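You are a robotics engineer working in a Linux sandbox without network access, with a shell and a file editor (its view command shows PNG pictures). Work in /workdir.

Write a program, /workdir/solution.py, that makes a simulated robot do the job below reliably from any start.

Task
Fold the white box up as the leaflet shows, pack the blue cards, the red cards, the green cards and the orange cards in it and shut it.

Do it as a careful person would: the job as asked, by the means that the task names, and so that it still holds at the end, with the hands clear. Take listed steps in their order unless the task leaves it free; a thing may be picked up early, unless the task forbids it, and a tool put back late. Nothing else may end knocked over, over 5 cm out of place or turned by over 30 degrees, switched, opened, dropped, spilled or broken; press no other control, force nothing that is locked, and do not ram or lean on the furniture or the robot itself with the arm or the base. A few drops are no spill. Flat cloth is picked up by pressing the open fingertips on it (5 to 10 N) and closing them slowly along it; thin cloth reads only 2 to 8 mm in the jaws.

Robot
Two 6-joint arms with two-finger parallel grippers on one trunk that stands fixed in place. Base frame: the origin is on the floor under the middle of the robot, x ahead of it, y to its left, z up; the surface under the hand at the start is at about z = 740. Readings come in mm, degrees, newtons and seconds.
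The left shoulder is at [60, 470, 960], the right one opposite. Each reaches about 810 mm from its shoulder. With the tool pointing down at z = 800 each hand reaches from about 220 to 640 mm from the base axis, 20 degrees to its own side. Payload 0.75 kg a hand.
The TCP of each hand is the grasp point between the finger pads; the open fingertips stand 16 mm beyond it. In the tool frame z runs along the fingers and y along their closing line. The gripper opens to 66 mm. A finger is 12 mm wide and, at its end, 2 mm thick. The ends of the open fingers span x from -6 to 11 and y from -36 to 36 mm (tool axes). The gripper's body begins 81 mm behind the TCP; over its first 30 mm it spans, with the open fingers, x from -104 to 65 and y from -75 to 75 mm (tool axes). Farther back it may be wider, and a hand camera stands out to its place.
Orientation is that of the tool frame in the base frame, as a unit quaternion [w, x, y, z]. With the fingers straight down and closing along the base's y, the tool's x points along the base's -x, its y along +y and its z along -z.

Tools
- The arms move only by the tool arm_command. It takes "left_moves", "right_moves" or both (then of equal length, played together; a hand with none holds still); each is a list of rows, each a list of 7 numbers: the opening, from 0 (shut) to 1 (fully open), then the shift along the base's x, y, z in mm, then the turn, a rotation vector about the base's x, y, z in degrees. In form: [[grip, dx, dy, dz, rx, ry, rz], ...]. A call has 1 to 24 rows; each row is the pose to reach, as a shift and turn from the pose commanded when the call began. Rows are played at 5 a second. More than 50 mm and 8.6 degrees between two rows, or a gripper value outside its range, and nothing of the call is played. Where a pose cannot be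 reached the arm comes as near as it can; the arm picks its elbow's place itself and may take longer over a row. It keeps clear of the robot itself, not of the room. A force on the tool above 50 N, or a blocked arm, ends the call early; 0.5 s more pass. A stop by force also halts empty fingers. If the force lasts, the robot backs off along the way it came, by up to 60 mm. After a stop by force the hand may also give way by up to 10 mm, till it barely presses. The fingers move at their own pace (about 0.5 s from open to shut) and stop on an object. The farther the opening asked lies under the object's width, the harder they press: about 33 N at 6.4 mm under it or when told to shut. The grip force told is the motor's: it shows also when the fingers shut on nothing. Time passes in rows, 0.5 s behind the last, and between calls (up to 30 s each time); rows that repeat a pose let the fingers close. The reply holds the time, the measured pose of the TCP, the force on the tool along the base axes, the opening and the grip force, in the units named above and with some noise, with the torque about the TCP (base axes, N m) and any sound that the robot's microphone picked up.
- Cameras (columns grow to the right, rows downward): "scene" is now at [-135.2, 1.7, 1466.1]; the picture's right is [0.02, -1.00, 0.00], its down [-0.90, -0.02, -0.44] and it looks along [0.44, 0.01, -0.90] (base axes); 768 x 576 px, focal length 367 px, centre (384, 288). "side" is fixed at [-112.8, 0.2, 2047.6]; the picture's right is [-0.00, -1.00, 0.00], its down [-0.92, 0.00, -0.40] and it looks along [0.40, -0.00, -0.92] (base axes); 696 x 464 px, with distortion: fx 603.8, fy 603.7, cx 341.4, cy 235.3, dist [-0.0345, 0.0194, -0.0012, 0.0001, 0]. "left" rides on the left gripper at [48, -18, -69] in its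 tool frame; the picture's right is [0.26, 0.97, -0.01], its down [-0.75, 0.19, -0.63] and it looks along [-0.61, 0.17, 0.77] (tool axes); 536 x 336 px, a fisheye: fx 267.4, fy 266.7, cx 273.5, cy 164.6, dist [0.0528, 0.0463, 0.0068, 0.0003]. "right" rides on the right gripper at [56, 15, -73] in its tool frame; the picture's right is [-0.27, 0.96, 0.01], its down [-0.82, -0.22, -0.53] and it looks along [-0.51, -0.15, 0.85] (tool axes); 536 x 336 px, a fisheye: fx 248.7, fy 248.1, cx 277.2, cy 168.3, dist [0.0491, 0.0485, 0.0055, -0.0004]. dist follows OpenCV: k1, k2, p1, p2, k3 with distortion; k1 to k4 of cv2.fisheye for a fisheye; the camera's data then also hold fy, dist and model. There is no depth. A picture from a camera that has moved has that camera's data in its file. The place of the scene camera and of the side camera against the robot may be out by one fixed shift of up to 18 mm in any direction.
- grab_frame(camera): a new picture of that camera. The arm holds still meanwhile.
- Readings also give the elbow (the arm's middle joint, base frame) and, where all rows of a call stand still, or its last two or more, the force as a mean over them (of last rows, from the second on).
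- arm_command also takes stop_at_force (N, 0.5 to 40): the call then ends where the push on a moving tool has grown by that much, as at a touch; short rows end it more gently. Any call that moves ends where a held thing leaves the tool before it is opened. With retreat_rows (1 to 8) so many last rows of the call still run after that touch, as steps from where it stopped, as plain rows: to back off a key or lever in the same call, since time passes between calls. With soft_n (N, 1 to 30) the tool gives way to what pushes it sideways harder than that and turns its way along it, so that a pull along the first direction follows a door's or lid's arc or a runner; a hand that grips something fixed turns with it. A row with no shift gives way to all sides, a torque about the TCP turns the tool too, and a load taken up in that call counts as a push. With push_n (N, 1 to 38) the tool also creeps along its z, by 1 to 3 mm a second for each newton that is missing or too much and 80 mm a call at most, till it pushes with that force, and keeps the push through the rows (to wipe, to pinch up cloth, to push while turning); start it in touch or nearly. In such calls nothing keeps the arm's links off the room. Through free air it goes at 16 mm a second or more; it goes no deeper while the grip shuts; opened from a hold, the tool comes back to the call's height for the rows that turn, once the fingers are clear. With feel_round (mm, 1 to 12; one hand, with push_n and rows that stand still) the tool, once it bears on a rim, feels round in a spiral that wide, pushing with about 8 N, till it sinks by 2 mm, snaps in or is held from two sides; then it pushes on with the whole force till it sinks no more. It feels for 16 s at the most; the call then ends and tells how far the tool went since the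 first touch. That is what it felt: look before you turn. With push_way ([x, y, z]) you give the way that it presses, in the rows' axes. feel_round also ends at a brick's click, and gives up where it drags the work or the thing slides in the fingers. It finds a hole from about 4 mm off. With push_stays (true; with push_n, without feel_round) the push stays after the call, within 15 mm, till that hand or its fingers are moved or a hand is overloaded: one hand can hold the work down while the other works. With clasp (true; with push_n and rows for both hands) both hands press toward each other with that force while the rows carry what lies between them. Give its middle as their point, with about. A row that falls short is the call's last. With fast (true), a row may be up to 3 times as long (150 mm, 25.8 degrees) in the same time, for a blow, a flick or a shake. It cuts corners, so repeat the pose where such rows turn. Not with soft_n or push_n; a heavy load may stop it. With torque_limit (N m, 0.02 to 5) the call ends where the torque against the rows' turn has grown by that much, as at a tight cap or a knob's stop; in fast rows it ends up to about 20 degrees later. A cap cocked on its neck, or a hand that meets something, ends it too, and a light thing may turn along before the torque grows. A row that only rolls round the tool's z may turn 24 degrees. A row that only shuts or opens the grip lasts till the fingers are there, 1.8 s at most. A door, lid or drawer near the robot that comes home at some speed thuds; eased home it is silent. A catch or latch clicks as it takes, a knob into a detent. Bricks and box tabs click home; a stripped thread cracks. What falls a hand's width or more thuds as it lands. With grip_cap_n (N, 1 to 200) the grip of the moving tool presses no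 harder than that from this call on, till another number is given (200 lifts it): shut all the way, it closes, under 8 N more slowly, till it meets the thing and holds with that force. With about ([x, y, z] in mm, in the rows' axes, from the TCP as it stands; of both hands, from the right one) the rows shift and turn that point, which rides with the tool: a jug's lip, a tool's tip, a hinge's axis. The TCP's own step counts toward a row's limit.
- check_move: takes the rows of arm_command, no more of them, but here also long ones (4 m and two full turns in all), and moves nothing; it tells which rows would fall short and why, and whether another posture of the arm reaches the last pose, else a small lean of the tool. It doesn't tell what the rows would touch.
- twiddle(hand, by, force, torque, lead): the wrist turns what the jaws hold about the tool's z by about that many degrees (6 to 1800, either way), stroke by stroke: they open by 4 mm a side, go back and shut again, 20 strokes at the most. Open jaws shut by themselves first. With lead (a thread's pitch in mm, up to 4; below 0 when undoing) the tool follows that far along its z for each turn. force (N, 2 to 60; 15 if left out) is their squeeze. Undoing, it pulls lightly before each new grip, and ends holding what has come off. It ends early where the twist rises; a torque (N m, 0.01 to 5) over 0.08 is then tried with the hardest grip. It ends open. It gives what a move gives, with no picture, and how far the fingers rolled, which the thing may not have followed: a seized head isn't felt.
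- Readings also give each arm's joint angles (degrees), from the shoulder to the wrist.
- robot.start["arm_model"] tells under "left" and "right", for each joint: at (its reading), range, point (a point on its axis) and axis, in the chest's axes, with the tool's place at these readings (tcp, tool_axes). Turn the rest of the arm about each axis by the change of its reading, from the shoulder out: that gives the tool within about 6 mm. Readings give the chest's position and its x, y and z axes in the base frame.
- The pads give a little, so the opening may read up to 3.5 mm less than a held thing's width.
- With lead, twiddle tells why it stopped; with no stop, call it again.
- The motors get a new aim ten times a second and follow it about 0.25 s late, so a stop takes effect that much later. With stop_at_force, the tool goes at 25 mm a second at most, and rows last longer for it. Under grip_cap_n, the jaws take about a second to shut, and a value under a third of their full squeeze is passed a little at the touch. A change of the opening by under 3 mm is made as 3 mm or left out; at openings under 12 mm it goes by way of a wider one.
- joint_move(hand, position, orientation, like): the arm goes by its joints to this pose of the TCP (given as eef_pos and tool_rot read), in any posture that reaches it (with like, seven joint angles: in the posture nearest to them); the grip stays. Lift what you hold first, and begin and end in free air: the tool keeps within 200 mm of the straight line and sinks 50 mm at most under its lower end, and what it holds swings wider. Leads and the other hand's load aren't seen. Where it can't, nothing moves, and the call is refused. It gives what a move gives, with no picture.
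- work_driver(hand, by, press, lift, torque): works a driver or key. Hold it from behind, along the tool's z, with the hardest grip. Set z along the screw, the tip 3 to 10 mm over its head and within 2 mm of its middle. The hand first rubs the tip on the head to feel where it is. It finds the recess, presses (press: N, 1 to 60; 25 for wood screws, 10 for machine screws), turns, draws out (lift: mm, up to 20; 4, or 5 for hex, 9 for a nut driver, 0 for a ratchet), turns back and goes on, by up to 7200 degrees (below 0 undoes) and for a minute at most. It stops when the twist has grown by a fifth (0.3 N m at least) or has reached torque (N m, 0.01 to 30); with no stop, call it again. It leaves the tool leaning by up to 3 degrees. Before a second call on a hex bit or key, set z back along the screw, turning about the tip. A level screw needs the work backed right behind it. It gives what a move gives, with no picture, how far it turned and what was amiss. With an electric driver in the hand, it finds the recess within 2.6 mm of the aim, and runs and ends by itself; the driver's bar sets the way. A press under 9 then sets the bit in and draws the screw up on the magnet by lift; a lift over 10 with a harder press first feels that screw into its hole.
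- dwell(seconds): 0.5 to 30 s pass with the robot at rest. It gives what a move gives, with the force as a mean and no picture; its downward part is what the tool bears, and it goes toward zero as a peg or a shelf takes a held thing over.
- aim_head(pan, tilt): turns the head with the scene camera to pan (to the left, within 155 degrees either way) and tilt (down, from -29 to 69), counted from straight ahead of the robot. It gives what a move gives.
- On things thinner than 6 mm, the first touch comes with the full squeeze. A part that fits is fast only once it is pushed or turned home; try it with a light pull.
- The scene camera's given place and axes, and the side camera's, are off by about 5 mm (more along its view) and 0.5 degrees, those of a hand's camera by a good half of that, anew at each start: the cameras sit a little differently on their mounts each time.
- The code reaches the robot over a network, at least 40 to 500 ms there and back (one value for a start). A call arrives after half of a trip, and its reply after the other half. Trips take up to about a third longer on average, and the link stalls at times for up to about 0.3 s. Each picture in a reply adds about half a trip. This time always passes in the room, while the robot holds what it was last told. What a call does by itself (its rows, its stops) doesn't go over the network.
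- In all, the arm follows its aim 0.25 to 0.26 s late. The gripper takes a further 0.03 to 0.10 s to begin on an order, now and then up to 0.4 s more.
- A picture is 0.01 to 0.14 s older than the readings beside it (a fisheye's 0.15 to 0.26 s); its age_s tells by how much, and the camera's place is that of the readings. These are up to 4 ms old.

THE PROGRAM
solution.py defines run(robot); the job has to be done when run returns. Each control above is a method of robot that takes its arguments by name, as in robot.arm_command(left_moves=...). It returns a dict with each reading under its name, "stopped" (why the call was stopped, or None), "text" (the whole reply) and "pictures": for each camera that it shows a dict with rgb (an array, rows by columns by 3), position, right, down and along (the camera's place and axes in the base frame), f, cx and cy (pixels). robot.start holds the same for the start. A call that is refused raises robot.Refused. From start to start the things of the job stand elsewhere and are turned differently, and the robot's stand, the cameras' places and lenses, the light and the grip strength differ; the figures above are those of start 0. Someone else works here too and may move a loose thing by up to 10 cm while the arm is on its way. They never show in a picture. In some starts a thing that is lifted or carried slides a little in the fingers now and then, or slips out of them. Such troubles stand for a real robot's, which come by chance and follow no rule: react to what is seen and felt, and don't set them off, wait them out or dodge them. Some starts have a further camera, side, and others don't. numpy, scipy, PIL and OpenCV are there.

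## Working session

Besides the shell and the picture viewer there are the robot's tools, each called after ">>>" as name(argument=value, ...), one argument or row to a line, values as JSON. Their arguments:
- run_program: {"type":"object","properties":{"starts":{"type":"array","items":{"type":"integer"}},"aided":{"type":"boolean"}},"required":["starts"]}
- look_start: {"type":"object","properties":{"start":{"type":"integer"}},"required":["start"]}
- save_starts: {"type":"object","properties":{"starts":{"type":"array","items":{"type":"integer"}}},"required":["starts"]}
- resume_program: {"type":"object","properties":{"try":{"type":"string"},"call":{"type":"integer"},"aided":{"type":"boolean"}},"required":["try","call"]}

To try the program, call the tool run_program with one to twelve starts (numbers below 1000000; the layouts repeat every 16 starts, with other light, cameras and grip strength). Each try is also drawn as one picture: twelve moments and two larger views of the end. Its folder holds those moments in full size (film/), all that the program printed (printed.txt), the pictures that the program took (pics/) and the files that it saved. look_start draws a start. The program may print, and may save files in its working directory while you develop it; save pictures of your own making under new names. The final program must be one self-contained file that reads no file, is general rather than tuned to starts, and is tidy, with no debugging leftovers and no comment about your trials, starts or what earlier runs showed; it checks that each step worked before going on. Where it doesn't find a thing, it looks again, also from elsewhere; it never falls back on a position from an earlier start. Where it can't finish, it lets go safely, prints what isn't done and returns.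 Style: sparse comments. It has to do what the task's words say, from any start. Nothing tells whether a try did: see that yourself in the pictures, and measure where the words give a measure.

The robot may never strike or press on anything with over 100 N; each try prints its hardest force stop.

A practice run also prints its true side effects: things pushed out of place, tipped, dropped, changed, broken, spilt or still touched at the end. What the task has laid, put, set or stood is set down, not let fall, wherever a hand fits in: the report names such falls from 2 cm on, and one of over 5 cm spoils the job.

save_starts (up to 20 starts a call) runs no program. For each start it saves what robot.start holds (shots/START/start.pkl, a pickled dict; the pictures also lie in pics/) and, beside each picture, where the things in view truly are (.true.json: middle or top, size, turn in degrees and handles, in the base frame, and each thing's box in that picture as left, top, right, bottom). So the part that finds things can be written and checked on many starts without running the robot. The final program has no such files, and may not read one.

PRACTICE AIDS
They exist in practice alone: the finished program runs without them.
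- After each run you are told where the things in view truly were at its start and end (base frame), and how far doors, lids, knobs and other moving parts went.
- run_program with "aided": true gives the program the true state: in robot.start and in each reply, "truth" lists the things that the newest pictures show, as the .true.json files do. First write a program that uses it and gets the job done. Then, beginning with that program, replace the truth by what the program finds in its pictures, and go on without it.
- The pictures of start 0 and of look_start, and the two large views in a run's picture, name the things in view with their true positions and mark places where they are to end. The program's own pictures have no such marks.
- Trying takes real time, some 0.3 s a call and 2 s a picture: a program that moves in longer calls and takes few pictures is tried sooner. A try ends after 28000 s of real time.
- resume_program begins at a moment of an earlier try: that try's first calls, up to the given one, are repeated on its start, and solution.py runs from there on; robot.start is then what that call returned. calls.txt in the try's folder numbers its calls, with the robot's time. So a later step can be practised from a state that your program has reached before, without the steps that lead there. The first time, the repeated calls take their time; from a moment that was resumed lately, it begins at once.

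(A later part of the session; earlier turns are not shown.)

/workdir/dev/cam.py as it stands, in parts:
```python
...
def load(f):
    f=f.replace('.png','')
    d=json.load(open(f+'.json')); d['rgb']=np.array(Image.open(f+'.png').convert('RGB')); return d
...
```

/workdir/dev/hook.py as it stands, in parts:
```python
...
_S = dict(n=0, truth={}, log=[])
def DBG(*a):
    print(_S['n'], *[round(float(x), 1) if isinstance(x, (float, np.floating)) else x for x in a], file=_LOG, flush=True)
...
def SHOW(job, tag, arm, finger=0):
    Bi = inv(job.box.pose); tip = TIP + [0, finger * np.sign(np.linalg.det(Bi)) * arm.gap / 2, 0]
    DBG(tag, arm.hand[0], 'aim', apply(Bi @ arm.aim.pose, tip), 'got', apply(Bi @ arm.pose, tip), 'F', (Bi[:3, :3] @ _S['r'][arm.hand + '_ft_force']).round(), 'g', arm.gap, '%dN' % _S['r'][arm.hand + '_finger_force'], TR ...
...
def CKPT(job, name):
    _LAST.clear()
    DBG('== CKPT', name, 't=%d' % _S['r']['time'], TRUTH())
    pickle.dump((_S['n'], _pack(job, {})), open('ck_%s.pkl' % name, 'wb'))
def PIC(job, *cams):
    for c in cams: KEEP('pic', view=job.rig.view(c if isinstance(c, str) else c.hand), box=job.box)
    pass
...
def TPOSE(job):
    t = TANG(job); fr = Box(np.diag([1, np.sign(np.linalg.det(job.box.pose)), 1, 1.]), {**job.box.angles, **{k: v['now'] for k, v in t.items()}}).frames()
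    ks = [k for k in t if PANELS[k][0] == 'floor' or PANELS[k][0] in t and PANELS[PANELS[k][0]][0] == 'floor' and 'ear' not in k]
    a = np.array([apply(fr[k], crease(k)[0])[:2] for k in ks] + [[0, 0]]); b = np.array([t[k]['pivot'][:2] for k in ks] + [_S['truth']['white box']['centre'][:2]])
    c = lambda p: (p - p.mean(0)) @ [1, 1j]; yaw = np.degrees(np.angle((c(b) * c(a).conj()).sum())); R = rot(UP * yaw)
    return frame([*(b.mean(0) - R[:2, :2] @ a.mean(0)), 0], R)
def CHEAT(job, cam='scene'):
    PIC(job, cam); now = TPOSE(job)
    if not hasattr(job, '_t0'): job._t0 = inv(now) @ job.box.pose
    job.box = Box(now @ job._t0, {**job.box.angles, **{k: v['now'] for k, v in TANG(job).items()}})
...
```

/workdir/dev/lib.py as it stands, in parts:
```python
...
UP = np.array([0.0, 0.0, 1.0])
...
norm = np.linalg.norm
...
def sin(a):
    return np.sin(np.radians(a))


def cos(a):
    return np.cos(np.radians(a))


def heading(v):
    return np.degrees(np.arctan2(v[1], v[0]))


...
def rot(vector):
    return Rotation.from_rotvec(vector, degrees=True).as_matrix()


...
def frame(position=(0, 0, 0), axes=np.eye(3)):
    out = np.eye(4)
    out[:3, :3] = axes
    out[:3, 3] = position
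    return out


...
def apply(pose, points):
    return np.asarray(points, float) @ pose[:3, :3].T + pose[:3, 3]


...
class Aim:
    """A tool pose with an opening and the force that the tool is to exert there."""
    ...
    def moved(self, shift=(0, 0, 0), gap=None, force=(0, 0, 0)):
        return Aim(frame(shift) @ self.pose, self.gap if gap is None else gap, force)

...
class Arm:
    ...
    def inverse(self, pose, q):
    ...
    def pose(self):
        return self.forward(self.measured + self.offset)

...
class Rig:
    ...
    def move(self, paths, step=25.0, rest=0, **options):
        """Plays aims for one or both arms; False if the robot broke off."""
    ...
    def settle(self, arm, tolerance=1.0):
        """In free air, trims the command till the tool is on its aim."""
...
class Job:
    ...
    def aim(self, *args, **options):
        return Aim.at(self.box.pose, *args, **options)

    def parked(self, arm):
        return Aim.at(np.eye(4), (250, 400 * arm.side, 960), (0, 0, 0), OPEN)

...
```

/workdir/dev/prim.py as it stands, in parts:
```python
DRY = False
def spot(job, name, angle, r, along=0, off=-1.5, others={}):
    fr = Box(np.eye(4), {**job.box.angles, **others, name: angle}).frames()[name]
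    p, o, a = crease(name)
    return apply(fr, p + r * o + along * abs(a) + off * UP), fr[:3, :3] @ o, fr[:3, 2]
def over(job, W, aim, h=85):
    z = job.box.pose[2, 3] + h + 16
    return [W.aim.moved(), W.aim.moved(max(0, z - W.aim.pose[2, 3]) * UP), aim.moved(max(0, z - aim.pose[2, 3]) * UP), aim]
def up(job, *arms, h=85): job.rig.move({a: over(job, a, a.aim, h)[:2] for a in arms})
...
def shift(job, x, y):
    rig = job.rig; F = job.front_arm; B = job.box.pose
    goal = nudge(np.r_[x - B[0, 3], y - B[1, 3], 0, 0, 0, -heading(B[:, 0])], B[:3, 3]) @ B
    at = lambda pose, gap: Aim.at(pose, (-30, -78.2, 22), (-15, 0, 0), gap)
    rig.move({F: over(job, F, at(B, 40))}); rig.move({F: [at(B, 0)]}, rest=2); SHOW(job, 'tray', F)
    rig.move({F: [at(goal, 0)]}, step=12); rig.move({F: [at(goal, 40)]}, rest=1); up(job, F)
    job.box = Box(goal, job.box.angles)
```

```bash
cd /workdir && cat dev/prim.py dev/hook.py build dry lg m
```

```text
DRY = False
def spot(job, name, angle, r, along=0, off=-1.5, others={}):
    fr = Box(np.eye(4), {**job.box.angles, **others, name: angle}).frames()[name]
    p, o, a = crease(name)
    return apply(fr, p + r * o + along * abs(a) + off * UP), fr[:3, :3] @ o, fr[:3, 2]
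def over(job, W, aim, h=85):
    z = job.box.pose[2, 3] + h + 16
    return [W.aim.moved(), W.aim.moved(max(0, z - W.aim.pose[2, 3]) * UP), aim.moved(max(0, z - aim.pose[2, 3]) * UP), aim]
def up(job, *arms, h=85): job.rig.move({a: over(job, a, a.aim, h)[:2] for a in arms})
def hold(job, arm, point, stance, force=25):
    job.rig.move({arm: over(job, arm, job.aim((*point, 14), stance, 0))})
    job.rig.move({arm: [job.aim((*point, 3), stance, 0), job.aim((*point, 3), stance, 0, force=-force * UP)]}, step=6)
def lean(job, arm, force): return arm.aim.moved(force=job.box.pose[:3, :3] @ force)
def drag(job, x, y):
    rig = job.rig; B = job.box.pose
    goal = nudge(np.r_[x - B[0, 3], y - B[1, 3], 0, 0, 0, -heading(B[:, 0])], B[:3, 3]) @ B
    pts = {job.lid_arm: ((-20, 180), (0, 0, -30)), job.front_arm: ((-20, -100), (0, 0, 30))}
    rig.move({a: over(job, a, job.aim((*p, 14), s, 0)) for a, (p, s) in pts.items()})
    paths = {}
    for a, (p, s) in pts.items():
        a0, a1 = job.aim((*p, 3), s, 0), Aim.at(goal, (*p, 3), s, 0); f = 4 * unit(a1.pose[:3, 3] - a0.pose[:3, 3]) - 12 * UP
        paths[a] = [a0, a0.moved(force=-12 * UP)] + [a0.toward(a1, t).moved(force=f) for t in np.linspace(0, 1, 14)] + [a1.moved(force=-12 * UP), a1]
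    rig.move(paths, step=15); up(job, *pts)
    job.box = Box(goal, job.box.angles)
def lift(job, name, W, H, ws, along, reach, T=4, N=22, down=6, gap=64):
    rig = job.rig
    p, o, _ = spot(job, name, 0, reach, along)
    f = int(np.sign(attitude(*ws)[:, 1] @ o))
    at = lambda q, F=(0, 0, 0), gap=gap: job.aim(q, ws, gap, f, F)
    rig.move({W: over(job, W, at(p + 6 * o + 10 * UP))})
    path = [at(p + 5 * o, -4 * UP), at(p, -down * UP - 4 * o), at(p, -down * UP - N * o)]
    rig.move({W: path, H: [H.aim] * 5 + [lean(job, H, (N - 8) * o - 30 * UP)]}, step=4); SHOW(job, 'in', W, f)
    tip = lambda: apply(inv(job.box.pose) @ W.pose, TIP + [0, f * W.gap / 2 * np.sign(np.linalg.det(job.box.pose)), 0])
    z0, a = tip()[2], 0
    for k in range(9):
        q, r, t = spot(job, name, a + 8, reach, along)
        rig.move({W: [at(q, -N * r + (T if k else 2) * t)]}, step=3); SHOW(job, 'lifted', W, f)
        last, a = a, np.degrees(np.arcsin(np.clip((tip()[2] - z0) / reach, 0, 1)))
        if a > 27: break
        if k and a < last + 4: T += 1.5
    top = a; q, r, t = spot(job, name, a, reach, along)
    rig.move({W: [at(q, -3 * r), at(spot(job, name, top - 12, reach + 2, along)[0]), at(spot(job, name, top - 15, reach + 12, along)[0]), at(p + 6 * o, -3 * UP)], H: [lean(job, H, -30 * UP)]}, step=8); SHOW(job, 'off', W, f)
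    return at, f
def fold(job, name, W, H, ws, along, reach, top, **kw):
    at, f = lift(job, name, W, H, ws, along, reach, **kw)
    p, o, _ = spot(job, name, 0, reach, along)
    def arc(a, T=5):
        q, r, t = spot(job, name, a, reach if a < 80 else reach - 13, along)
        return at(q - 10 * UP * (a < 80), T * t * min(1, a / 100 + .2) - T * r * (a < 50), np.interp(a, (50, 135), (64, 24)))
    job.rig.move({W: [at(p, -3 * UP - 7 * o)] + [arc(a) for a in np.linspace(15, top, 9)]}, step=6); SHOW(job, 'folded', W, f)
    job.rig.move({W: [arc(a, 0) for a in np.linspace(top, top / 2 - 12, 6)]}, step=10); SHOW(job, 'back', W, f)
    job.box.angles[name] = top / 2
def ear(job, end, which, W, ws, d=33):
    name, side = f'{end} {which} ear', f'{end} side'; s = ENDS[end]
    f = -s * int(np.sign(attitude(*ws)[0, 1]))
    def at(a, off, gap, sa=None, T=0, dd=d):
        q, r, t = spot(job, name, a, dd, s * 4, off, {side: sa or job.box.angles[side]})
        return job.aim(q * [1, 1, 0] + 31 * UP, ws, gap, f, T * t * [1, 1, 0])
    job.rig.move({W: over(job, W, at(0, -28, 5))}); SHOW(job, 'ear0', W, f)
    job.rig.move({W: [at(0, -12, 5, 83, 1), at(15, -12, 5, 83, 3), at(40, -12, 20, 83, 2)]}, step=8); SHOW(job, 'ear40', W, f)
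    job.rig.move({W: [at(60, -10, 40, 80, 1.5), at(90, -9, 60, 72, 1.5)]}, step=8); SHOW(job, 'ear90', W, f); PIC(job, W)
    if not DRY and TANG(job)[name]['now'] < 55: raise Trouble('ear')
    job.rig.move({W: [at(115, -8, 58, 72, 1), at(140, -5, 40, 80)]}, step=8); SHOW(job, 'ear140', W, f)
    job.rig.move({W: [at(160, -2, 26, 80), at(172, -1.5, 5, 81)]}, step=5, rest=3); SHOW(job, 'pinch', W, f); PIC(job, W)
    job.rig.move({W: [at(160, -2, 26, 80), at(140, -5, 45, 80), at(115, -8, 58, 72), at(90, -9, 60, 68), at(70, -10, 60, 66)]}, step=8); SHOW(job, 'earback', W, f)
    job.box.angles[name] = 85
def front(job):
    rig = job.rig; L, F = job.lid_arm, job.front_arm
    rig.move({F: [job.aim((0, -170, 90), (0, -8, 0), 64)], L: [job.aim((0, 55, 85), (-8, 25, 0), 0)]})
    hold(job, L, (0, 55), (-8, 25, 0))
    lift(job, 'front', F, L, (0, -8, 0), 0, 101.5, top=35, N=12); PIC(job, F)
    ws = (0, -30, 0); f = int(np.sign(attitude(*ws)[1, 1]))
    rig.move({F: [job.aim((0, -205, 12), (0, -20, 0), 10, f), job.aim((0, -195, 4), ws, 0, f)]}, step=12); SHOW(job, 'pre', F, f)
    def arc(a):
        q, r, t = spot(job, 'front', a, 101.5, 0, -4)
        return job.aim(q - 13 * UP, ws, 0, f, 1.5 * t - 3 * r * (a < 50))
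    rig.move({F: [arc(a) for a in range(10, 91, 10)]}, step=8); SHOW(job, 'up', F, f); PIC(job, F)
    for a, gap, lv, T in ((25, 10, -30, 7), (55, 30, -28, 4), (90, 48, -25, 4), (115, 42, -18, 4), (135, 32, -10, 4), (160, 20, -3, 3), (180, 0, 0, 0)):
        r, t = np.array([0, sin(a), cos(a)]), np.array([0, cos(a), -sin(a)])
        rig.move({F: [job.aim(np.array([0, -80 + a / 45, 51]) + 33 * r - 1.5 * t - [0, 4 * (a == 180), 0], (0, lv, 0), gap, f, T * t)]}, step=5, rest=2); PIC(job, F); SHOW(job, 'roll%d' % a, F, f)
    rig.move({F: [F.aim.moved(gap=30)]}, rest=3); PIC(job, F); SHOW(job, 'open', F, f)
def shift(job, x, y):
    rig = job.rig; F = job.front_arm; B = job.box.pose
    goal = nudge(np.r_[x - B[0, 3], y - B[1, 3], 0, 0, 0, -heading(B[:, 0])], B[:3, 3]) @ B
    at = lambda pose, gap: Aim.at(pose, (-30, -78.2, 22), (-15, 0, 0), gap)
    rig.move({F: over(job, F, at(B, 40))}); rig.move({F: [at(B, 0)]}, rest=2); SHOW(job, 'tray', F)
    rig.move({F: [at(goal, 0)]}, step=12); rig.move({F: [at(goal, 40)]}, rest=1); up(job, F)
    job.box = Box(goal, job.box.angles)


import pickle, base64, zlib, traceback
np.set_printoptions(precision=1, suppress=True, linewidth=220)
_LOG = open('log.txt', 'w')
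_S = dict(n=0, truth={}, log=[])
def DBG(*a):
    print(_S['n'], *[round(float(x), 1) if isinstance(x, (float, np.floating)) else x for x in a], file=_LOG, flush=True)
_SHORT = lambda n: n.replace('white box ', '').replace('right ', 'R').replace('left ', 'L').replace('front ear', 'fe').replace('back ear', 'be').replace('lid wing', 'wing').replace(' wall', '').replace('wall ', '').replace('lid flap', 'flap')
def TRUTH():
    t = _S['truth']
    if 'white box' not in t: return ''
    b = t['white box']
    return '| T %s y%d t%d ' % ([int(v) for v in b['centre']], b['yaw'], b['tilt']) + ' '.join('%s=%.0f' % (_SHORT(k), v['now']) for k, v in sorted(t.items()) if 'now' in v and _changed(k, v['now']))
def SHOW(job, tag, arm, finger=0):
    Bi = inv(job.box.pose); tip = TIP + [0, finger * np.sign(np.linalg.det(Bi)) * arm.gap / 2, 0]
    DBG(tag, arm.hand[0], 'aim', apply(Bi @ arm.aim.pose, tip), 'got', apply(Bi @ arm.pose, tip), 'F', (Bi[:3, :3] @ _S['r'][arm.hand + '_ft_force']).round(), 'g', arm.gap, '%dN' % _S['r'][arm.hand + '_finger_force'], TRUTH())
class _Spy:
    def __init__(s, robot): s._r = robot; s.start = robot.start; s._see(robot.start)
    def _see(s, r):
        if 'truth' in r: _S['truth'] = {x['name']: x for x in r['truth']}
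        if 'left_eef_pos' in r: _S['r'] = r
    def __getattr__(s, name):
        f = getattr(s._r, name)
        def g(**kw):
            r = f(**kw); _S['n'] += 1; s._see(r)
            for p in r['pictures'].values(): p['n'] = _S['n']
            _S['log'].append((_S['n'], name, kw, r))
            ex = [l[:260] for l in r['text'].split('\n') if not l.startswith(('left_', 'right_', 'chest', 'head pan', 'time:', 'left joints', 'right joints', 'taken', 'every row', 'stops so far', 'stopped in'))]
            if ex or r['stopped']: DBG('  !!', r['stopped'], ex)
            if 'approached as far' in r['text'] and _S.get('strict', 1): raise RuntimeError('short')
            return r
        return g
_KEEP = []
def KEEP(tag, **kw): _KEEP.append((_S['n'], tag, pickle.loads(pickle.dumps(_pack(kw, {})))))
def _pack(o, memo):
    if type(o).__name__ in globals() and type(o) is globals()[type(o).__name__] and hasattr(o, '__dict__'):
        if isinstance(o, _Spy): return ('@spy',)
        if isinstance(o, View): return ('@view', o.data.get('n'), o.pose, o.pivot, o.doubt)
        if id(o) in memo: return ('@ref', id(o))
        memo[id(o)] = 1
        return ('@obj', id(o), type(o).__name__, _pack(o.__dict__, memo))
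    if isinstance(o, dict): return {k: _pack(v, memo) for k, v in o.items()}
    if isinstance(o, list): return [_pack(v, memo) for v in o]
    return o
def _unpack(o, memo):
    if isinstance(o, tuple) and o and isinstance(o[0], str) and o[0][0] == '@':
        if o[0] == '@spy': return memo['spy']
        if o[0] == '@ref': return memo[o[1]]
        if o[0] == '@view':
            if 'pics' not in memo: return None
            v = View(memo['pics'][o[1]]); v.pose, v.pivot, v.doubt = o[2:]; return v
        x = memo[o[1]] = object.__new__(globals()[o[2]]); x.__dict__.update(_unpack(o[3], memo)); return x
    if isinstance(o, dict): return {k: _unpack(v, memo) for k, v in o.items()}
    if isinstance(o, list): return [_unpack(v, memo) for v in o]
    return o
def CKPT(job, name):
    _LAST.clear()
    DBG('== CKPT', name, 't=%d' % _S['r']['time'], TRUTH())
    pickle.dump((_S['n'], _pack(job, {})), open('ck_%s.pkl' % name, 'wb'))
def PIC(job, *cams):
    for c in cams: KEEP('pic', view=job.rig.view(c if isinstance(c, str) else c.hand), box=job.box)
    pass
def run(robot):
    spy = _Spy(robot)
    try:
        if RESUME:
            _S['n'], st = pickle.loads(zlib.decompress(base64.b64decode(RESUME[1])))
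            job = _unpack(st, {'spy': spy})
        else: job = Job(spy)
        main(job, RESUME and RESUME[0])
    except Exception:
        DBG(' '.join(l.strip() for l in traceback.format_exc().split('\n') if '^^' not in l).replace('File "solution.py",', '')[-500:]); print('EXC')
    finally:
        pickle.dump((_S['log'], _KEEP), open('log.pkl', 'wb'))
_TN = {'far side': 'right side', 'near side': 'left side', 'front': 'front wall', 'top': 'wall top', 'inner': 'inner wall', 'back': 'back wall', 'lid': 'lid', 'flap': 'lid flap', 'far wing': 'right lid wing', 'near wing': 'left lid wing',
       'far front ear': 'right front ear', 'near front ear': 'left front ear', 'far back ear': 'right back ear', 'near back ear': 'left back ear'}
def TANG(job):
    sw = (lambda n: n) if np.linalg.det(job.box.pose) > 0 else (lambda n: n.replace('right', '#').replace('left', 'right').replace('#', 'left'))
    return {k: _S['truth']['white box ' + sw(v)] for k, v in _TN.items() if 'white box ' + sw(v) in _S['truth']}
def TPOSE(job):
    t = TANG(job); fr = Box(np.diag([1, np.sign(np.linalg.det(job.box.pose)), 1, 1.]), {**job.box.angles, **{k: v['now'] for k, v in t.items()}}).frames()
    ks = [k for k in t if PANELS[k][0] == 'floor' or PANELS[k][0] in t and PANELS[PANELS[k][0]][0] == 'floor' and 'ear' not in k]
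    a = np.array([apply(fr[k], crease(k)[0])[:2] for k in ks] + [[0, 0]]); b = np.array([t[k]['pivot'][:2] for k in ks] + [_S['truth']['white box']['centre'][:2]])
    c = lambda p: (p - p.mean(0)) @ [1, 1j]; yaw = np.degrees(np.angle((c(b) * c(a).conj()).sum())); R = rot(UP * yaw)
    return frame([*(b.mean(0) - R[:2, :2] @ a.mean(0)), 0], R)
def CHEAT(job, cam='scene'):
    PIC(job, cam); now = TPOSE(job)
    if not hasattr(job, '_t0'): job._t0 = inv(now) @ job.box.pose
    job.box = Box(now @ job._t0, {**job.box.angles, **{k: v['now'] for k, v in TANG(job).items()}})
_LAST = {}
def _changed(k, v):
    if abs(_LAST.get(k, 0) - v) < 1.5: return False
    _LAST[k] = v; return True
#!/usr/bin/env python3
# ./build            -> final solution.py (debug lines stripped)
# ./build e3 [RUN:ckpt] -> dev build with dev/hook.py and dev/e3.py (main(job, resumed)); prints try/call to resume
import sys,glob,re,zlib,base64,pickle,os
os.chdir('/workdir')
src=''.join(open(f).read() for f in sorted(glob.glob('src/*.py')))
open('dev/lib.py','w').write(src+open('dev/hook.py').read().replace("open('log.txt', 'w')","__import__('sys').stdout"))
if len(sys.argv)==1:
    src=''.join(l for l in src.splitlines(True) if not re.match(r'\s*(DBG|SHOW|CKPT|PIC|KEEP)\(',l))
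else:
    res=None
    if len(sys.argv)>2:
        r,c=sys.argv[2].split(':'); d=sorted(glob.glob(f'runs/{r}' if '_' in r else f'runs/{r}_*'))[-1]; b=open(f'{d}/ck_{c}.pkl','rb').read()
        res=(c,base64.b64encode(zlib.compress(b)).decode()); print('resume',d,'call',pickle.loads(b)[0])
    src+=open('dev/hook.py').read()+'RESUME = %r\n'%(res,)+open('dev/prim.py').read()+open(f'dev/{sys.argv[1]}.py').read()
compile(src,'solution.py','exec')
open('solution.py','w').write(src)
#!/usr/bin/env python3
# kinematic dry run of the dev build: prints calls with tight reach/limits/clearance
import sys,os,pickle,inspect,numpy as np
os.chdir('/tmp'); G={'__name__':'sol'}; exec(compile(open('/workdir/solution.py').read(),'solution.py','exec'),G); globals().update({k:v for k,v in G.items() if k[:2]!='__'})
from scipy.spatial import cKDTree
def boxpts(x,y,z):
    g=np.array(np.meshgrid(*[np.linspace(a,b,2+int(abs(b-a)/14)) for a,b in (x,y,z)])).reshape(3,-1).T
    return g[((g==g.min(0))|(g==g.max(0))).any(1)]
BODY=np.vstack([boxpts((-30,50),(-68,68),(-111,-81)),boxpts((-35,35),(-36,36),(-235,-111)),boxpts((-104,-30),(-25,25),(-135,-75))])
def cloud(arm,pose,gap):
    f=[[3.2+sx*(5+.21*d),s*(gap/2+t*(2+.45*d)),16-d] for d in range(0,81,10) for s in(1,-1) for sx in(1,-1) for t in(0,1)]
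    c=np.array([52,-17*arm.side,-71])+boxpts((-13,13),(-13,13),(-13,13))
    return apply(pose,np.vstack([f,c,BODY]))
NF=72
job=_unpack(pickle.loads(zlib.decompress(base64.b64decode(RESUME[1])))[1],{'spy':None}); rig=job.rig
rec={h:[] for h in HANDS}; order=Arm.order
def o2(s,aim):
    p=order(s,aim); rec[s.hand].append((aim,p,s.q)); return p
Arm.order=o2
class Fake:
    t=0;n=0
    def arm_command(s,**kw):
        n=max(map(len,rec.values())); s.t+=n*.2+.8; s.n+=1; w=dict(reach=0,lim=999,trunk=999,hands=999,low=999,j5=999,row=0)
        for h in HANDS:
            if h+'_moves' in kw:
                m=np.diff(np.array([[0]*7]+kw[h+'_moves']),axis=0); w['row']=max(w['row'],norm(m[:,1:4],axis=1).max())
        for k in range(n):
            C=[]
            for h,a in rig.arms.items():
                aim,p,q=rec[h][k] if rec[h] else (a.aim,a.command,a.q); C.append((cloud(a,aim.pose,aim.gap),cloud(a,p,aim.gap)))
                if not rec[h]: continue
                w['reach']=max(w['reach'],*[norm(apply(x,[0,0,-200])-a.points[1]) for x in(p,aim.pose)])
                w['lim']=min(w['lim'],(q-a.limits[:,0])[[0,1,3,4,5]].min(),(a.limits[:,1]-q).min()); w['j5']=min(w['j5'],q[4])
                w['trunk']=min(w['trunk'],*[np.maximum(c[:,0]-187,c[:,2]-860).min() for c in C[-1]]); w['low']=min(w['low'],C[-1][0][NF:,2].min()-job.box.pose[2,3])
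            w['hands']=min(w['hands'],*[cKDTree(C[0][j]).query(C[1][j])[0].min() for j in(0,1)])
        bad={k:int(v) for k,v in w.items() if {'reach':v>578,'lim':v<8,'trunk':v<10,'hands':v<18,'low':v<30,'j5':v<15,'row':v>47}[k]}
        if bad or len(sys.argv)>1: print(s.n,[h[0] for h in HANDS if rec[h]],'>'.join('%s:%d'%(f.function,f.lineno-f.frame.f_code.co_firstlineno) for f in inspect.stack()[2:-1][::-1]),bad)
        for r in rec.values(): r.clear()
        return dict(stopped=None,text='')
    def __getattr__(s,n): return lambda **k:dict(stopped=None,text='')
rig.robot=Fake()
def take(r):
    for a in rig.arms.values(): a.measured=a.q-a.offset; a.gap=a.aim.gap
    return r
rig.take=take
for k in 'DBG SHOW CKPT PIC KEEP CHEAT'.split(): G[k]=lambda *a,**k:None
G['DRY']=True
if 'dry_patch' in G: G['dry_patch'](job)
main(job,RESUME[0]); print('dry ok: %d moves, %d s'%(rig.robot.n,rig.robot.t))
#!/bin/bash
cd /workdir; d=$(ls -d runs/* | tail -1); echo $d $(date +%H:%M); cat $d/log.txt
#!/usr/bin/env python3
# ./m RUN cols width CALLNUM... (pictures by call number from log.pkl; a-b ranges ok) -> pics/a.png
import sys,glob,os,pickle
from PIL import Image, ImageDraw
a=sys.argv[1:]
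d=sorted(glob.glob('/workdir/runs/'+('*' if a[0]=='.' else a[0] if '_' in a[0] else a[0]+'_*')))[-1]
cols=int(a[1]); w=int(a[2]); h=w*336//536
P={n:(c,p['rgb']) for n,_,_,r in pickle.load(open(d+'/log.pkl','rb'))[0] for c,p in r['pictures'].items()}
fs=[]
for x in a[3:]:
    lo,hi=(x.split('-')*2)[:2]; fs+=[n for n in P if int(lo)<=n<=int(hi) and P[n][0] not in os.environ.get('SKIP','')]
fs=fs or [max(P)]
W=Image.new('RGB',(cols*w,((len(fs)+cols-1)//cols)*h))
crop=eval(os.environ.get('CROP','(234,200,534,388)'))
for k,n in enumerate(fs):
    c,im=P[n]; im=Image.fromarray(im)
    if c=='scene': im=im.crop(crop)
    elif c!='side': im=im.rotate(180)
    im=im.resize((w,h),Image.LANCZOS); ImageDraw.Draw(im).text((3,3),f'{n} {c}',fill=(255,255,0))
    W.paste(im,((k%cols)*w,(k//cols)*h))
W.save('/workdir/pics/a.png')
```

```bash
cd /workdir && for i in 4 6 8 9 13 14 15 16 17; do echo "#### e$i"; cat dev/e$i.py; done; ls runs | tail -5; ./m 031 2 700 280-300
```

```text
#### e4
def main(job, resumed):
    rig = job.rig
    L, F = job.lid_arm, job.front_arm
    CHEAT(job)
    if resumed == 'cal': drag(job, 415, -75); CHEAT(job); CKPT(job, 'placed')
    rig.move({F: [job.aim((150, -100, 90), (-8, -22, 90), 24)]})
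    hold(job, L, (-45, -35), (-15, 30, 30))
    fold(job, 'far side', F, L, (6, -24, 90), -55, 49.2, 140)
    up(job, F, L); CHEAT(job)
    rig.move({F: [job.aim((100, -150, 90), (0, -15, 90), 24), job.aim((-130, -100, 90), (5, -5, 90), 24)], L: [job.aim((-45, 100, 90), (0, 28, 30), 0)]})
    hold(job, L, (55, 70), (0, 28, 30))
    fold(job, 'near side', F, L, (-6, -20, 90), 50, 49.2, 140)
    up(job, F, L); CHEAT(job)
    CKPT(job, 'sides')
    if min(job.box.angles['near side'], job.box.angles['far side']) < 50: return
    ears(job)
def ears(job):
    rig = job.rig
    L, F = job.lid_arm, job.front_arm
    for end, which, W, H, hp, hs, ws in (('near', 'front', F, L, (-86, 60), (0, 22, 90), (0, -12, 90)), ('near', 'back', L, F, (-86, -60), (0, -12, -60), (0, 30, -90)),
                                         ('far', 'back', L, F, (90, -60), (-5, -15, -90), (-6, 40, -90)), ('far', 'front', F, L, (95, 60), (-12, 30, 90), (0, -25, 90))):
        e = 1 if which == 'back' else -1
        rig.move({W: [job.aim((ENDS[end] * 140, e * 130, 90), ws, 5)], H: [job.aim((*hp, 85), hs, 0)]})
        hold(job, H, hp, hs, 20); PIC(job, W)
        ear(job, end, which, W, ws)
        up(job, W); up(job, H); CHEAT(job); CKPT(job, end + which)
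#### e6
def main(job, resumed):
    rig = job.rig
    L, F = job.lid_arm, job.front_arm
    CHEAT(job)
    ears(job, {'sides': 0, 'nearfront': 1, 'nearback': 2, 'farfront': 3}.get(resumed, 4))
    front(job); CKPT(job, 'front')
def ears(job, k):
    rig = job.rig
    L, F = job.lid_arm, job.front_arm
    for end, which, W, H, hp, hs, ws in (('near', 'front', F, L, (-88, 50), (0, 22, 90), (2, -15, 90)), ('near', 'back', L, F, (-86, -28), (0, -12, -60), (2, 35, -90)),
                                         ('far', 'front', F, L, (92, 50), (-12, 30, 70), (0, -25, 90)), ('far', 'back', L, F, (92, -25), (-5, -18, -90), (-12, 38, -90)))[k:]:
        e = 1 if which == 'back' else -1
        rig.move({W: [job.aim((ENDS[end] * 140, e * 130, 90), ws, 5)], H: [job.aim((*hp, 85), hs, 0)]})
        hold(job, H, hp, hs, 20)
        ear(job, end, which, W, ws)
        up(job, W); up(job, H); CHEAT(job); CKPT(job, end + which)
#### e8
def main(job, resumed):
    rig = job.rig; L, F = job.lid_arm, job.front_arm
    ws = (0, -10, 0); f = -1; o = np.array([0, -1., 0]); p = 183 * o
    at = lambda q, F=(0, 0, 0), gap=64: job.aim(q, ws, gap, f, F)
    rig.move({F: [at(p + 5 * o, -4 * UP), at(p, -6 * UP - 4 * o), at(p, -6 * UP - 20 * o)], L: [L.aim] * 5 + [lean(job, L, 12 * o - 30 * UP)]}, step=4)
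    for a in range(0, 31, 2):
        q, r, t = spot(job, 'inner', a * 1.2, 45.5, others=dict(front=a * .5, top=a * 1.2))
        rig.move({F: [at(q, -20 * r + min(6, a * .5) * t)]}, step=4); SHOW(job, a, F, f)
        if a in (12, 24): PIC(job, F)
    PIC(job, F)
    rig.move({F: [F.aim.moved(), at(p + 8 * o + 50 * UP), at(p + 8 * o + 5 * UP)], L: [lean(job, L, -25 * UP)]}, step=8); PIC(job, F); CKPT(job, 'broke')
#### e9
def main(job, resumed):
    rig = job.rig; L, F = job.lid_arm, job.front_arm
    ws = (0, -10, 0); f = -1; o = np.array([0, -1., 0]); p = 183 * o
    at = lambda q, F=(0, 0, 0), gap=64, ws=ws: job.aim(q, ws, gap, f, F)
    if resumed == 'broke':
        def arc(a):
            q, r, t = spot(job, 'top', a, np.interp(a, (60, 90), (52, 40)))
            return at(q - 12 * UP, 3 * t * min(1, a / 100 + .2) - 3 * r * (a < 50), np.interp(a, (50, 90), (64, 20)), (0, np.interp(a, (50, 90), (-10, 0)), 0))
        rig.move({F: [arc(a) for a in range(20, 91, 10)]}, step=6); SHOW(job, 'up', F, f)
        def g(a, l, T):
            q, r, t = spot(job, 'front', a, 49.3, off=0)
            return job.aim(q + 28 * np.array([0, sin(l), cos(l)]), (0, l, 0), 0, 0, T * t)
        rig.move({F: [g(0, 0, 0)]}, rest=3); SHOW(job, 'grip', F); PIC(job, F)
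        for a in (10, 20, 30, 50, 70, 90, 105):
            rig.move({F: [g(a, a * .12, np.interp(a, (0, 15, 35), (0, 6, 2.5)))]}, step=5); PIC(job, F); SHOW(job, a, F)
        PIC(job, 'scene'); CKPT(job, 'raised')
        rig.move({F: [g(a, a * .12, 0) for a in (90, 75, 60)]}, step=8)
        rig.move({F: [F.aim.moved(gap=40)]}, rest=2); up(job, F, h=110); PIC(job, F); SHOW(job, 'free', F)
        rig.move({F: [at([0, -160, 115], gap=0, ws=(0, -10, 0)), at([0, -145, 75], gap=0, ws=(0, -30, 0))]}); PIC(job, F); CKPT(job, 'behind')
    for a, gap, lv, T in ((50, 20, -30, 2), (70, 35, -28, 3), (90, 48, -25, 3), (105, 45, -22, 4), (120, 40, -18, 4), (135, 32, -10, 4), (150, 26, -6, 4), (165, 18, -3, 3), (180, 0, 0, 0)):
        r, t = np.array([0, sin(a), cos(a)]), np.array([0, cos(a), -sin(a)])
        rig.move({F: [job.aim(np.array([0, -80 + a / 45, 51]) + 33 * r - 1.5 * t - [0, 4 * (a == 180), 0], (0, lv, 0), gap, f, T * t)]}, step=5, rest=2); PIC(job, F); SHOW(job, 'roll%d' % a, F, f)
    rig.move({F: [F.aim.moved(gap=30)]}, rest=3); PIC(job, F); SHOW(job, 'open', F, f)
    up(job, F); PIC(job, 'scene'); CKPT(job, 'front')
#### e13
def main(job, resumed):
    rig = job.rig; L, F = job.lid_arm, job.front_arm; f = 1
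    def roof(a, u, gap, ws, T, dv=0, Fu=0):
        r, t = np.array([0, sin(a), cos(a)]), np.array([0, cos(a), -sin(a)])
        return job.aim(np.array([u, np.interp(a, (90, 180), (-82.5, -76)) + dv, 51]) + np.interp(a, (90, 180), (33, 28)) * r - 1.5 * t, ws, gap, f, T * t + [Fu, 0, 0])
    if resumed == 'behind':
        ws = (0, 22, 90); cs = (20, -25, 90)
        rig.move({L: over(job, L, job.aim((-116, 25, 6), ws, 52)), F: [job.aim((80, -150, 80), (10, -20, 90), 64, f), job.aim((80, -135, 62), cs, 64, f)]}); PIC(job, L)
        rig.move({L: [job.aim((-96, 25, 3), ws, 44, -1, -4 * UP), job.aim((-103, 25, 3), ws, 8, -1, -4 * UP), job.aim((-106.5, 25, 3), ws, 0, 0, -4 * UP), job.aim((-106.5, 25, 3), ws, 0, 0, -25 * UP)]}, step=4, rest=1); PIC(job, F); SHOW(job, 'near in', L)
        CHEAT(job); CKPT(job, 'ready')
        for tag, aim in (('r0', job.aim((80, -115, 63), cs, 64, f)), ('r0', job.aim((80, -88, 74), cs, 64, f)), ('r50', roof(55, 80, 64, cs, 1.5)), ('r68', roof(68, 80, 64, cs, 2)), ('in', roof(68, 48, 64, cs, 2, 2, Fu=-2)), ('r88', roof(88, 48, 64, cs, 4, 2, Fu=-2)),
                         ('sw1', roof(88, 70, 64, cs, 4, 2)), ('sw2', roof(88, 76, 64, (10, -25, 45), 4, 2)), ('sw3', roof(88, 65, 64, (0, -25, 0), 4)), ('sw4', roof(88, 50, 40, (0, -25, 0), 4))):
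            rig.move({F: [aim]}, step=6, rest=1); PIC(job, F); SHOW(job, tag, F, f)
        CKPT(job, 'level')
    for a, gap, lv, T in ((105, 39, -22, 8), (120, 36, -18, 9), (135, 31, -10, 7), (150, 25, -6, 5), (165, 18, -3, 3), (180, 0, 0, 0)):
        rig.move({F: [roof(a, 50, gap, (0, lv, 0), T, -4 * (a == 180))]}, step=5, rest=2); PIC(job, F); SHOW(job, 'roll%d' % a, F, f)
    rig.move({F: [F.aim.moved(gap=30)]}, rest=3); PIC(job, F); SHOW(job, 'open', F, f)
    rig.move({L: [L.aim.moved(), L.aim.moved(gap=40)]}, rest=3)
    up(job, F, L); PIC(job, 'scene'); CKPT(job, 'front')
#### e14
def main(job, resumed):
    rig = job.rig; L, F = job.lid_arm, job.front_arm; f = 1
    def roof(a, u, gap, ws, T, dv=0, Fu=0):
        r, t = np.array([0, sin(a), cos(a)]), np.array([0, cos(a), -sin(a)])
        return job.aim(np.array([u, np.interp(a, (90, 180), (-82.5, -76)) + dv, 51]) + 33 * r - 1.5 * t, ws, gap, f, T * t + [Fu, 0, 0])
    rig.move({F: [roof(a, u, gap, (0, lv, 0), T) for a, u, gap, lv, T in ((105, 50, 39, -22, 8), (120, 45, 37, -18, 9), (135, 40, 34, -10, 7))]}, step=5); PIC(job, F); SHOW(job, 'roll', F, f)
    rig.move({F: [job.aim((20, -84, 6), (0, 0, 0), 36, -1, -3 * UP)]}, step=5); PIC(job, F); SHOW(job, 'low', F, -1)
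    for g in (28, 22, 16, 10, 0):
        rig.move({F: [job.aim((20, -84 + 5 * (g == 0), 6), (0, 0, 0), g, -1)]}, step=3, rest=2); PIC(job, F); SHOW(job, g, F, -1); DBG(_S['r'][F.hand + '_finger_force'])
    CKPT(job, 'pinched')
    rig.move({F: [job.aim((20, -88, 8), (0, 0, 0), 60, -1)]}, rest=3); PIC(job, F); SHOW(job, 'open', F, f)
    up(job, F)
    rig.move({L: [L.aim.moved(), L.aim.moved(gap=40)]}, rest=3)
    up(job, L); PIC(job, 'scene'); CKPT(job, 'front')
#### e15
def main(job, resumed):
    rig = job.rig; L, F = job.lid_arm, job.front_arm; f = 1
    at = lambda z, g, T=0: job.aim((24, -78, z), (0, 0, 0), g, 0, -T * UP)
    rig.move({F: [at(6, 14), at(6, 14), at(30, 14)]}, step=6); PIC(job, F); SHOW(job, 'up', F)
    rig.move({F: [at(30, 5)]}, rest=3); SHOW(job, 'shut', F)
    for z, T in ((28, 8), (26, 16), (23, 22), (20, 28)):
        rig.move({F: [at(z, 5, T)]}, rest=2); SHOW(job, T, F)
    rig.move({F: [at(22, 5), at(22, 40)]}, rest=3); PIC(job, F); SHOW(job, 'open', F)
    up(job, F)
    rig.move({L: [L.aim.moved(), L.aim.moved(gap=40)]}, rest=3)
    up(job, L); CHEAT(job); CKPT(job, 'front')
#### e16
def main(job, resumed):
    rig = job.rig; L, F = job.lid_arm, job.front_arm
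    shift(job, 402, -170); CHEAT(job)
    rig.move({L: [job.aim((0, 330, 90), (-6, 22, -90), 24), job.aim((-130, 250, 90), (-6, 22, -90), 24)], F: [job.aim((70, 130, 90), (0, -32, 0), 0)]})
    hold(job, F, (72, 195), (0, -32, 0))
    fold(job, 'near wing', L, F, (-6, 20, -90), 8, 41.9, 172)
    up(job, F, L); PIC(job, L, F); CHEAT(job); CKPT(job, 'nearwing')
    rig.move({L: [job.aim((-20, 310, 90), (0, 10, 0), 64)], F: [job.aim((0, 120, 90), (-5, -30, 0), 0)]})
    hold(job, F, (0, 150), (-5, -30, 0))
    fold(job, 'flap', L, F, (0, 10, 0), 0, 41, 172, N=24)
    up(job, F, L); PIC(job, L, F); CHEAT(job); CKPT(job, 'flap')
#### e17
def main(job, resumed):
    rig = job.rig; L, F = job.lid_arm, job.front_arm
    hold(job, F, (0, 150), (-5, -30, 0))
    fold(job, 'flap', L, F, (0, 10, 0), 0, 41, 172, N=26, T=5.5)
    up(job, F, L); PIC(job, L, F); CHEAT(job); CKPT(job, 'flap')
    hold(job, F, (0, -50), (0, -30, 0))
    def g(a, l, T, gap=0):
        q, r, t = spot(job, 'back', a, 202, off=0)
        return job.aim(q + 20 * np.array([0, sin(l), cos(l)]), (0, l, 0), gap, 0, T * t)
    rig.move({L: over(job, L, g(0, 0, 0, 40))}); rig.move({L: [g(0, 0, 0)]}, rest=2)
    for a in (10, 20, 30, 40, 50):
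        rig.move({L: [g(a, -a * .3, 1)]}, step=10); PIC(job, L); SHOW(job, a, L)
    CKPT(job, 'lidup')
    rig.move({L: [g(a, -a * .3, 0) for a in (40, 30, 22)]}, step=10); rig.move({L: [L.aim.moved(gap=60)]}, rest=2); up(job, L, h=160); CHEAT(job); CKPT(job, 'lidfree')
027_start0
028_start0
029_start0
030_start0
031_start0
```

View /workdir/pics/a.png

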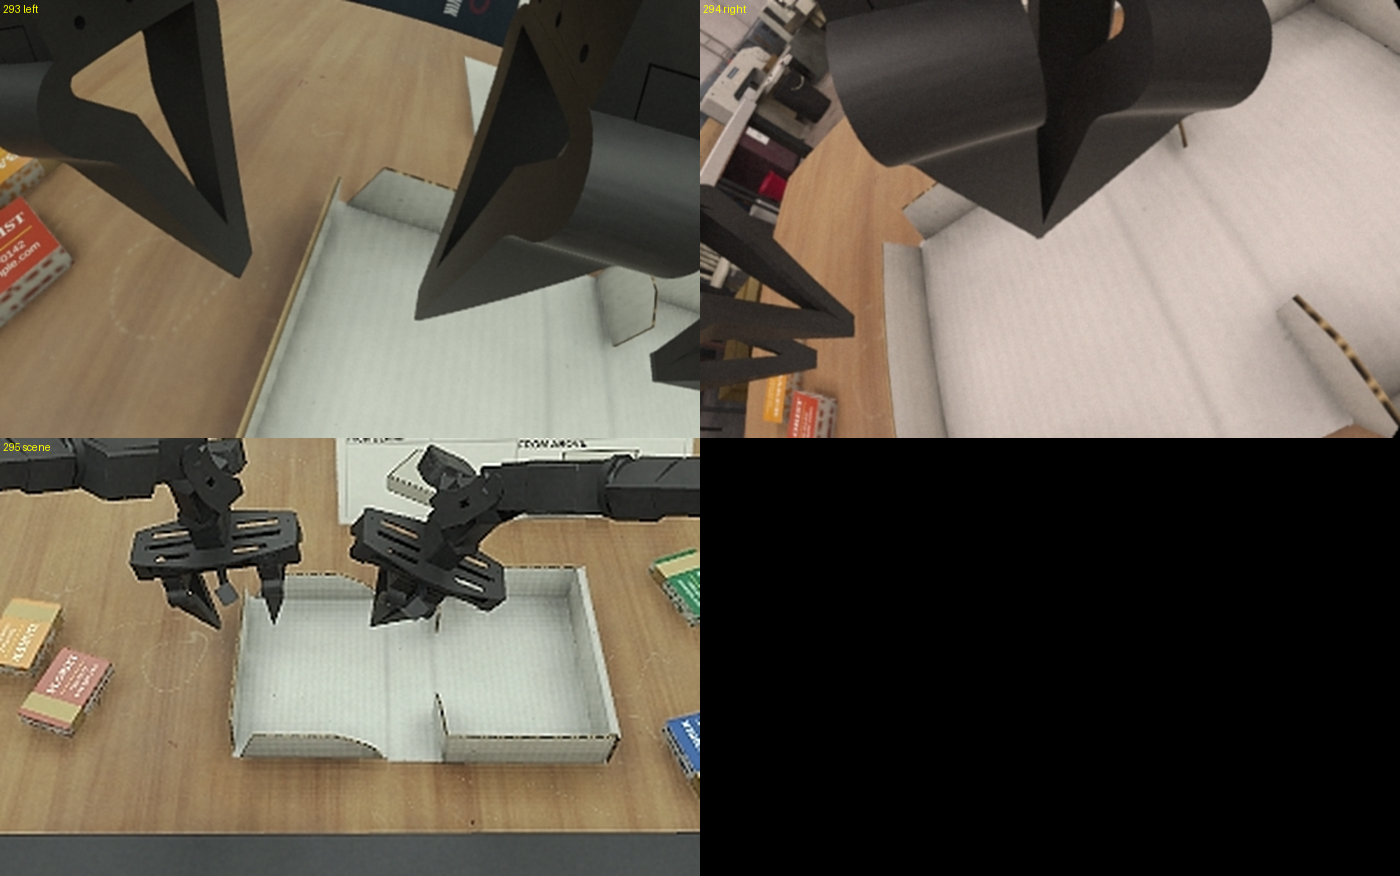

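```bash
cd /workdir && python3 - <<'E'
import pickle
L,_=pickle.load(open('runs/031_start0/log.pkl','rb'))
r=[x for x in L if x[0]==295][0][3]
for t in r['truth']:
    if 'cards' in t['name'] or t['name'] in('white box lid','white box back wall','white box','white box inside'): print(t)
print(L[-1][3]['text'][:1500])
E
cat >> dev/prim.py <<'E'
def tpack(job, colour):
    t = _S['truth'][colour + ' cards'] if not DRY else dict(zip(('centre', 'yaw', 'size'), {'blue': ((296, -354), 15), 'red': ((373, 264), -36), 'green': ((515, -391), 20), 'orange': ((445, 348), -11)}[colour] + ((85, 55, 18),)))
    d = job.box.pose[:3, 3] - (TPOSE(job)[:3, 3] if not DRY else job.box.pose[:3, 3] * [1, 1, 0])
    return frame(np.r_[t['centre'][:2], 0] + d, rot(UP * (t['yaw'] + 90 * (t['size'][1] > t['size'][0])))), sorted(t['size'])[::-1]
def strain(arm, aim):
    q = arm.inverse(aim.pose, arm.q)
    if q is None: return 1e3
    reach = norm(apply(aim.pose, [0, 0, -200]) - arm.points[1])
    lim = min((q - arm.limits[:, 0])[[0, 1, 3, 4, 5]].min(), (arm.limits[:, 1] - q).min())
    return max(0, reach - 555) * 1.5 + max(0, 20 - lim) * 3 + max(0, 25 - q[4]) * 3
def pack(job, colour, u, level):
    rig = job.rig; P, size = tpack(job, colour); arm = rig.arms['left' if P[1, 3] > 0 else 'right']
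    Q = frame(apply(job.box.pose, (u, 0, 3 + level * size[2])), rot(UP * (heading(job.box.pose[:, 0]) + 90)))
    at = lambda X, l, gap, z=0, F=0: Aim.at(X, (-7 * sin(l), 0, 4 + z), (l, 0, 0), gap, 0, -F * UP)
    flip = lambda X: (X, X @ frame(axes=rot(UP * 180)))
    c, P, Q, l = min(((abs(l) + strain(arm, at(p, l, 0)) + strain(arm, at(q, l, 0)), p, q, l) for p in flip(P) for q in flip(Q) for l in range(-20, 31, 5)), key=lambda x: x[0])
    DBG(colour, c, l, heading(P[:, 0]), heading(Q[:, 0]))
    rig.move({arm: over(job, arm, at(P, l, 66, 30))}); rig.settle(arm); PIC(job, arm)
    rig.move({arm: [at(P, l, 66)]}, step=8); SHOW(job, 'down', arm)
    rig.move({arm: [at(P, l, 0)]}, rest=2); SHOW(job, 'shut', arm)
    rig.move({arm: over(job, arm, at(Q, l, 0, 58 - 18 * level), 75)}, step=18); rig.settle(arm); PIC(job, arm); SHOW(job, 'above', arm)
    rig.move({arm: [at(Q, l, 0), at(Q, l, 0, 0, 4)]}, step=8); SHOW(job, 'set', arm)
    rig.move({arm: [at(Q, l, size[1] + 7)]}, rest=2); up(job, arm); PIC(job, arm)
    rig.move({arm: [job.parked(arm)]}, step=35)
E
cat > dev/e18.py <<'E'
def main(job, resumed):
    rig = job.rig; L, F = job.lid_arm, job.front_arm
    if resumed == 'flap':
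        rig.move({L: [job.parked(L)]}, step=35)
        shift(job, 395, -75); rig.move({F: [job.parked(F)]}, step=35); CHEAT(job)
        for c, u, level in (('blue', 40, 0), ('red', -40, 0), ('green', 40, 1), ('orange', -40, 1)):
            pack(job, c, u, level); CHEAT(job)
        shift(job, 395, -20); rig.move({F: [job.parked(F)]}, step=35); CHEAT(job)
        CKPT(job, 'packed')
    st = (-10, -25, 0)
    rig.move({F: over(job, F, job.aim((-40, 10, 50), st, 0))}); rig.move({F: [job.aim((-40, 10, 39), st, 0), job.aim((-40, 10, 39), st, 0, 0, -18 * UP)]}, step=6); SHOW(job, 'hold', F)
    def g(a, T, gap=0):
        q, r, t = spot(job, 'back', a, 202, off=0); l = -.75 * a
        return job.aim(q + 20 * np.array([0, sin(l), cos(l)]), (0, l, 0), gap, 0, T * t)
    rig.move({L: over(job, L, g(0, 0, 40))}); rig.move({L: [g(0, 0)]}, rest=2)
    for a in (20, 40, 60):
        rig.move({L: [g(a - 10, 1), g(a, 1)]}, step=12); PIC(job, F); SHOW(job, a, L)
    rig.move({L: [g(a, 0) for a in (50, 40, 30, 22)]}, step=14); rig.move({L: [L.aim.moved(gap=60)]}, rest=2); up(job, L, h=170); CHEAT(job); CKPT(job, 'lidfree')
E
./build e18 031:flap && ./dry
```

```text
{'name': 'white box', 'centre': [401.0, -173.0, 742.0], 'size': [213.0, 163.0, 3.0], 'yaw': -1.0, 'tilt': 0, 'foot_top_z': [740.0, 743.0]}
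{'name': 'blue cards', 'centre': [296.0, -354.0, 750.0], 'size': [88.0, 57.0, 19.0], 'yaw': 15.0, 'tilt': 0, 'foot_top_z': [740.0, 760.0]}
{'name': 'white box inside', 'top': [401.0, -172.0, 743.0], 'size': [186.0, 126.0], 'yaw': -1.0}
{'name': 'red cards', 'centre': [374.0, 286.0, 750.0], 'size': [88.0, 57.0, 19.0], 'yaw': -19.0, 'tilt': 0, 'foot_top_z': [740.0, 760.0]}
{'name': 'green cards', 'centre': [515.0, -391.0, 750.0], 'size': [88.0, 57.0, 19.0], 'yaw': -160.0, 'tilt': 0, 'foot_top_z': [740.0, 760.0]}
{'name': 'orange cards', 'centre': [445.0, 348.0, 750.0], 'size': [88.0, 57.0, 19.0], 'yaw': 169.0, 'tilt': 0, 'foot_top_z': [740.0, 760.0]}
{'name': 'white box back wall', 'centre': [402.0, -67.0, 742.0], 'moves': 'turns', 'axis': [1.0, -0.01, 0.0], 'pivot': [402.0, -92.0, 742.0], 'now': -0.0, 'shut_open': [90.0, 0.0]}
{'name': 'white box lid', 'centre': [403.0, 34.0, 742.0], 'moves': 'turns', 'axis': [1.0, -0.01, 0.0], 'pivot': [402.0, -43.0, 742.0], 'now': 0.0, 'shut_open': [90.0, 0.0]}
taken
resume runs/031_start0 call 295
54 ['l'] main:16 {'reach': 594, 'lim': 0}
55 ['l'] main:17 {'reach': 580, 'lim': 7}
dry ok: 57 moves, 143 s
```

```bash
cd /workdir && sed -i 's/spot(job, .back., a, 202, off=0); l = -.75 \* a/spot(job, "back", a, 202, off=0); l = -.55 * a/' dev/e18.py && ./build e18 031:flap && ./dry
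```

```text
resume runs/031_start0 call 295
dry ok: 57 moves, 143 s
```

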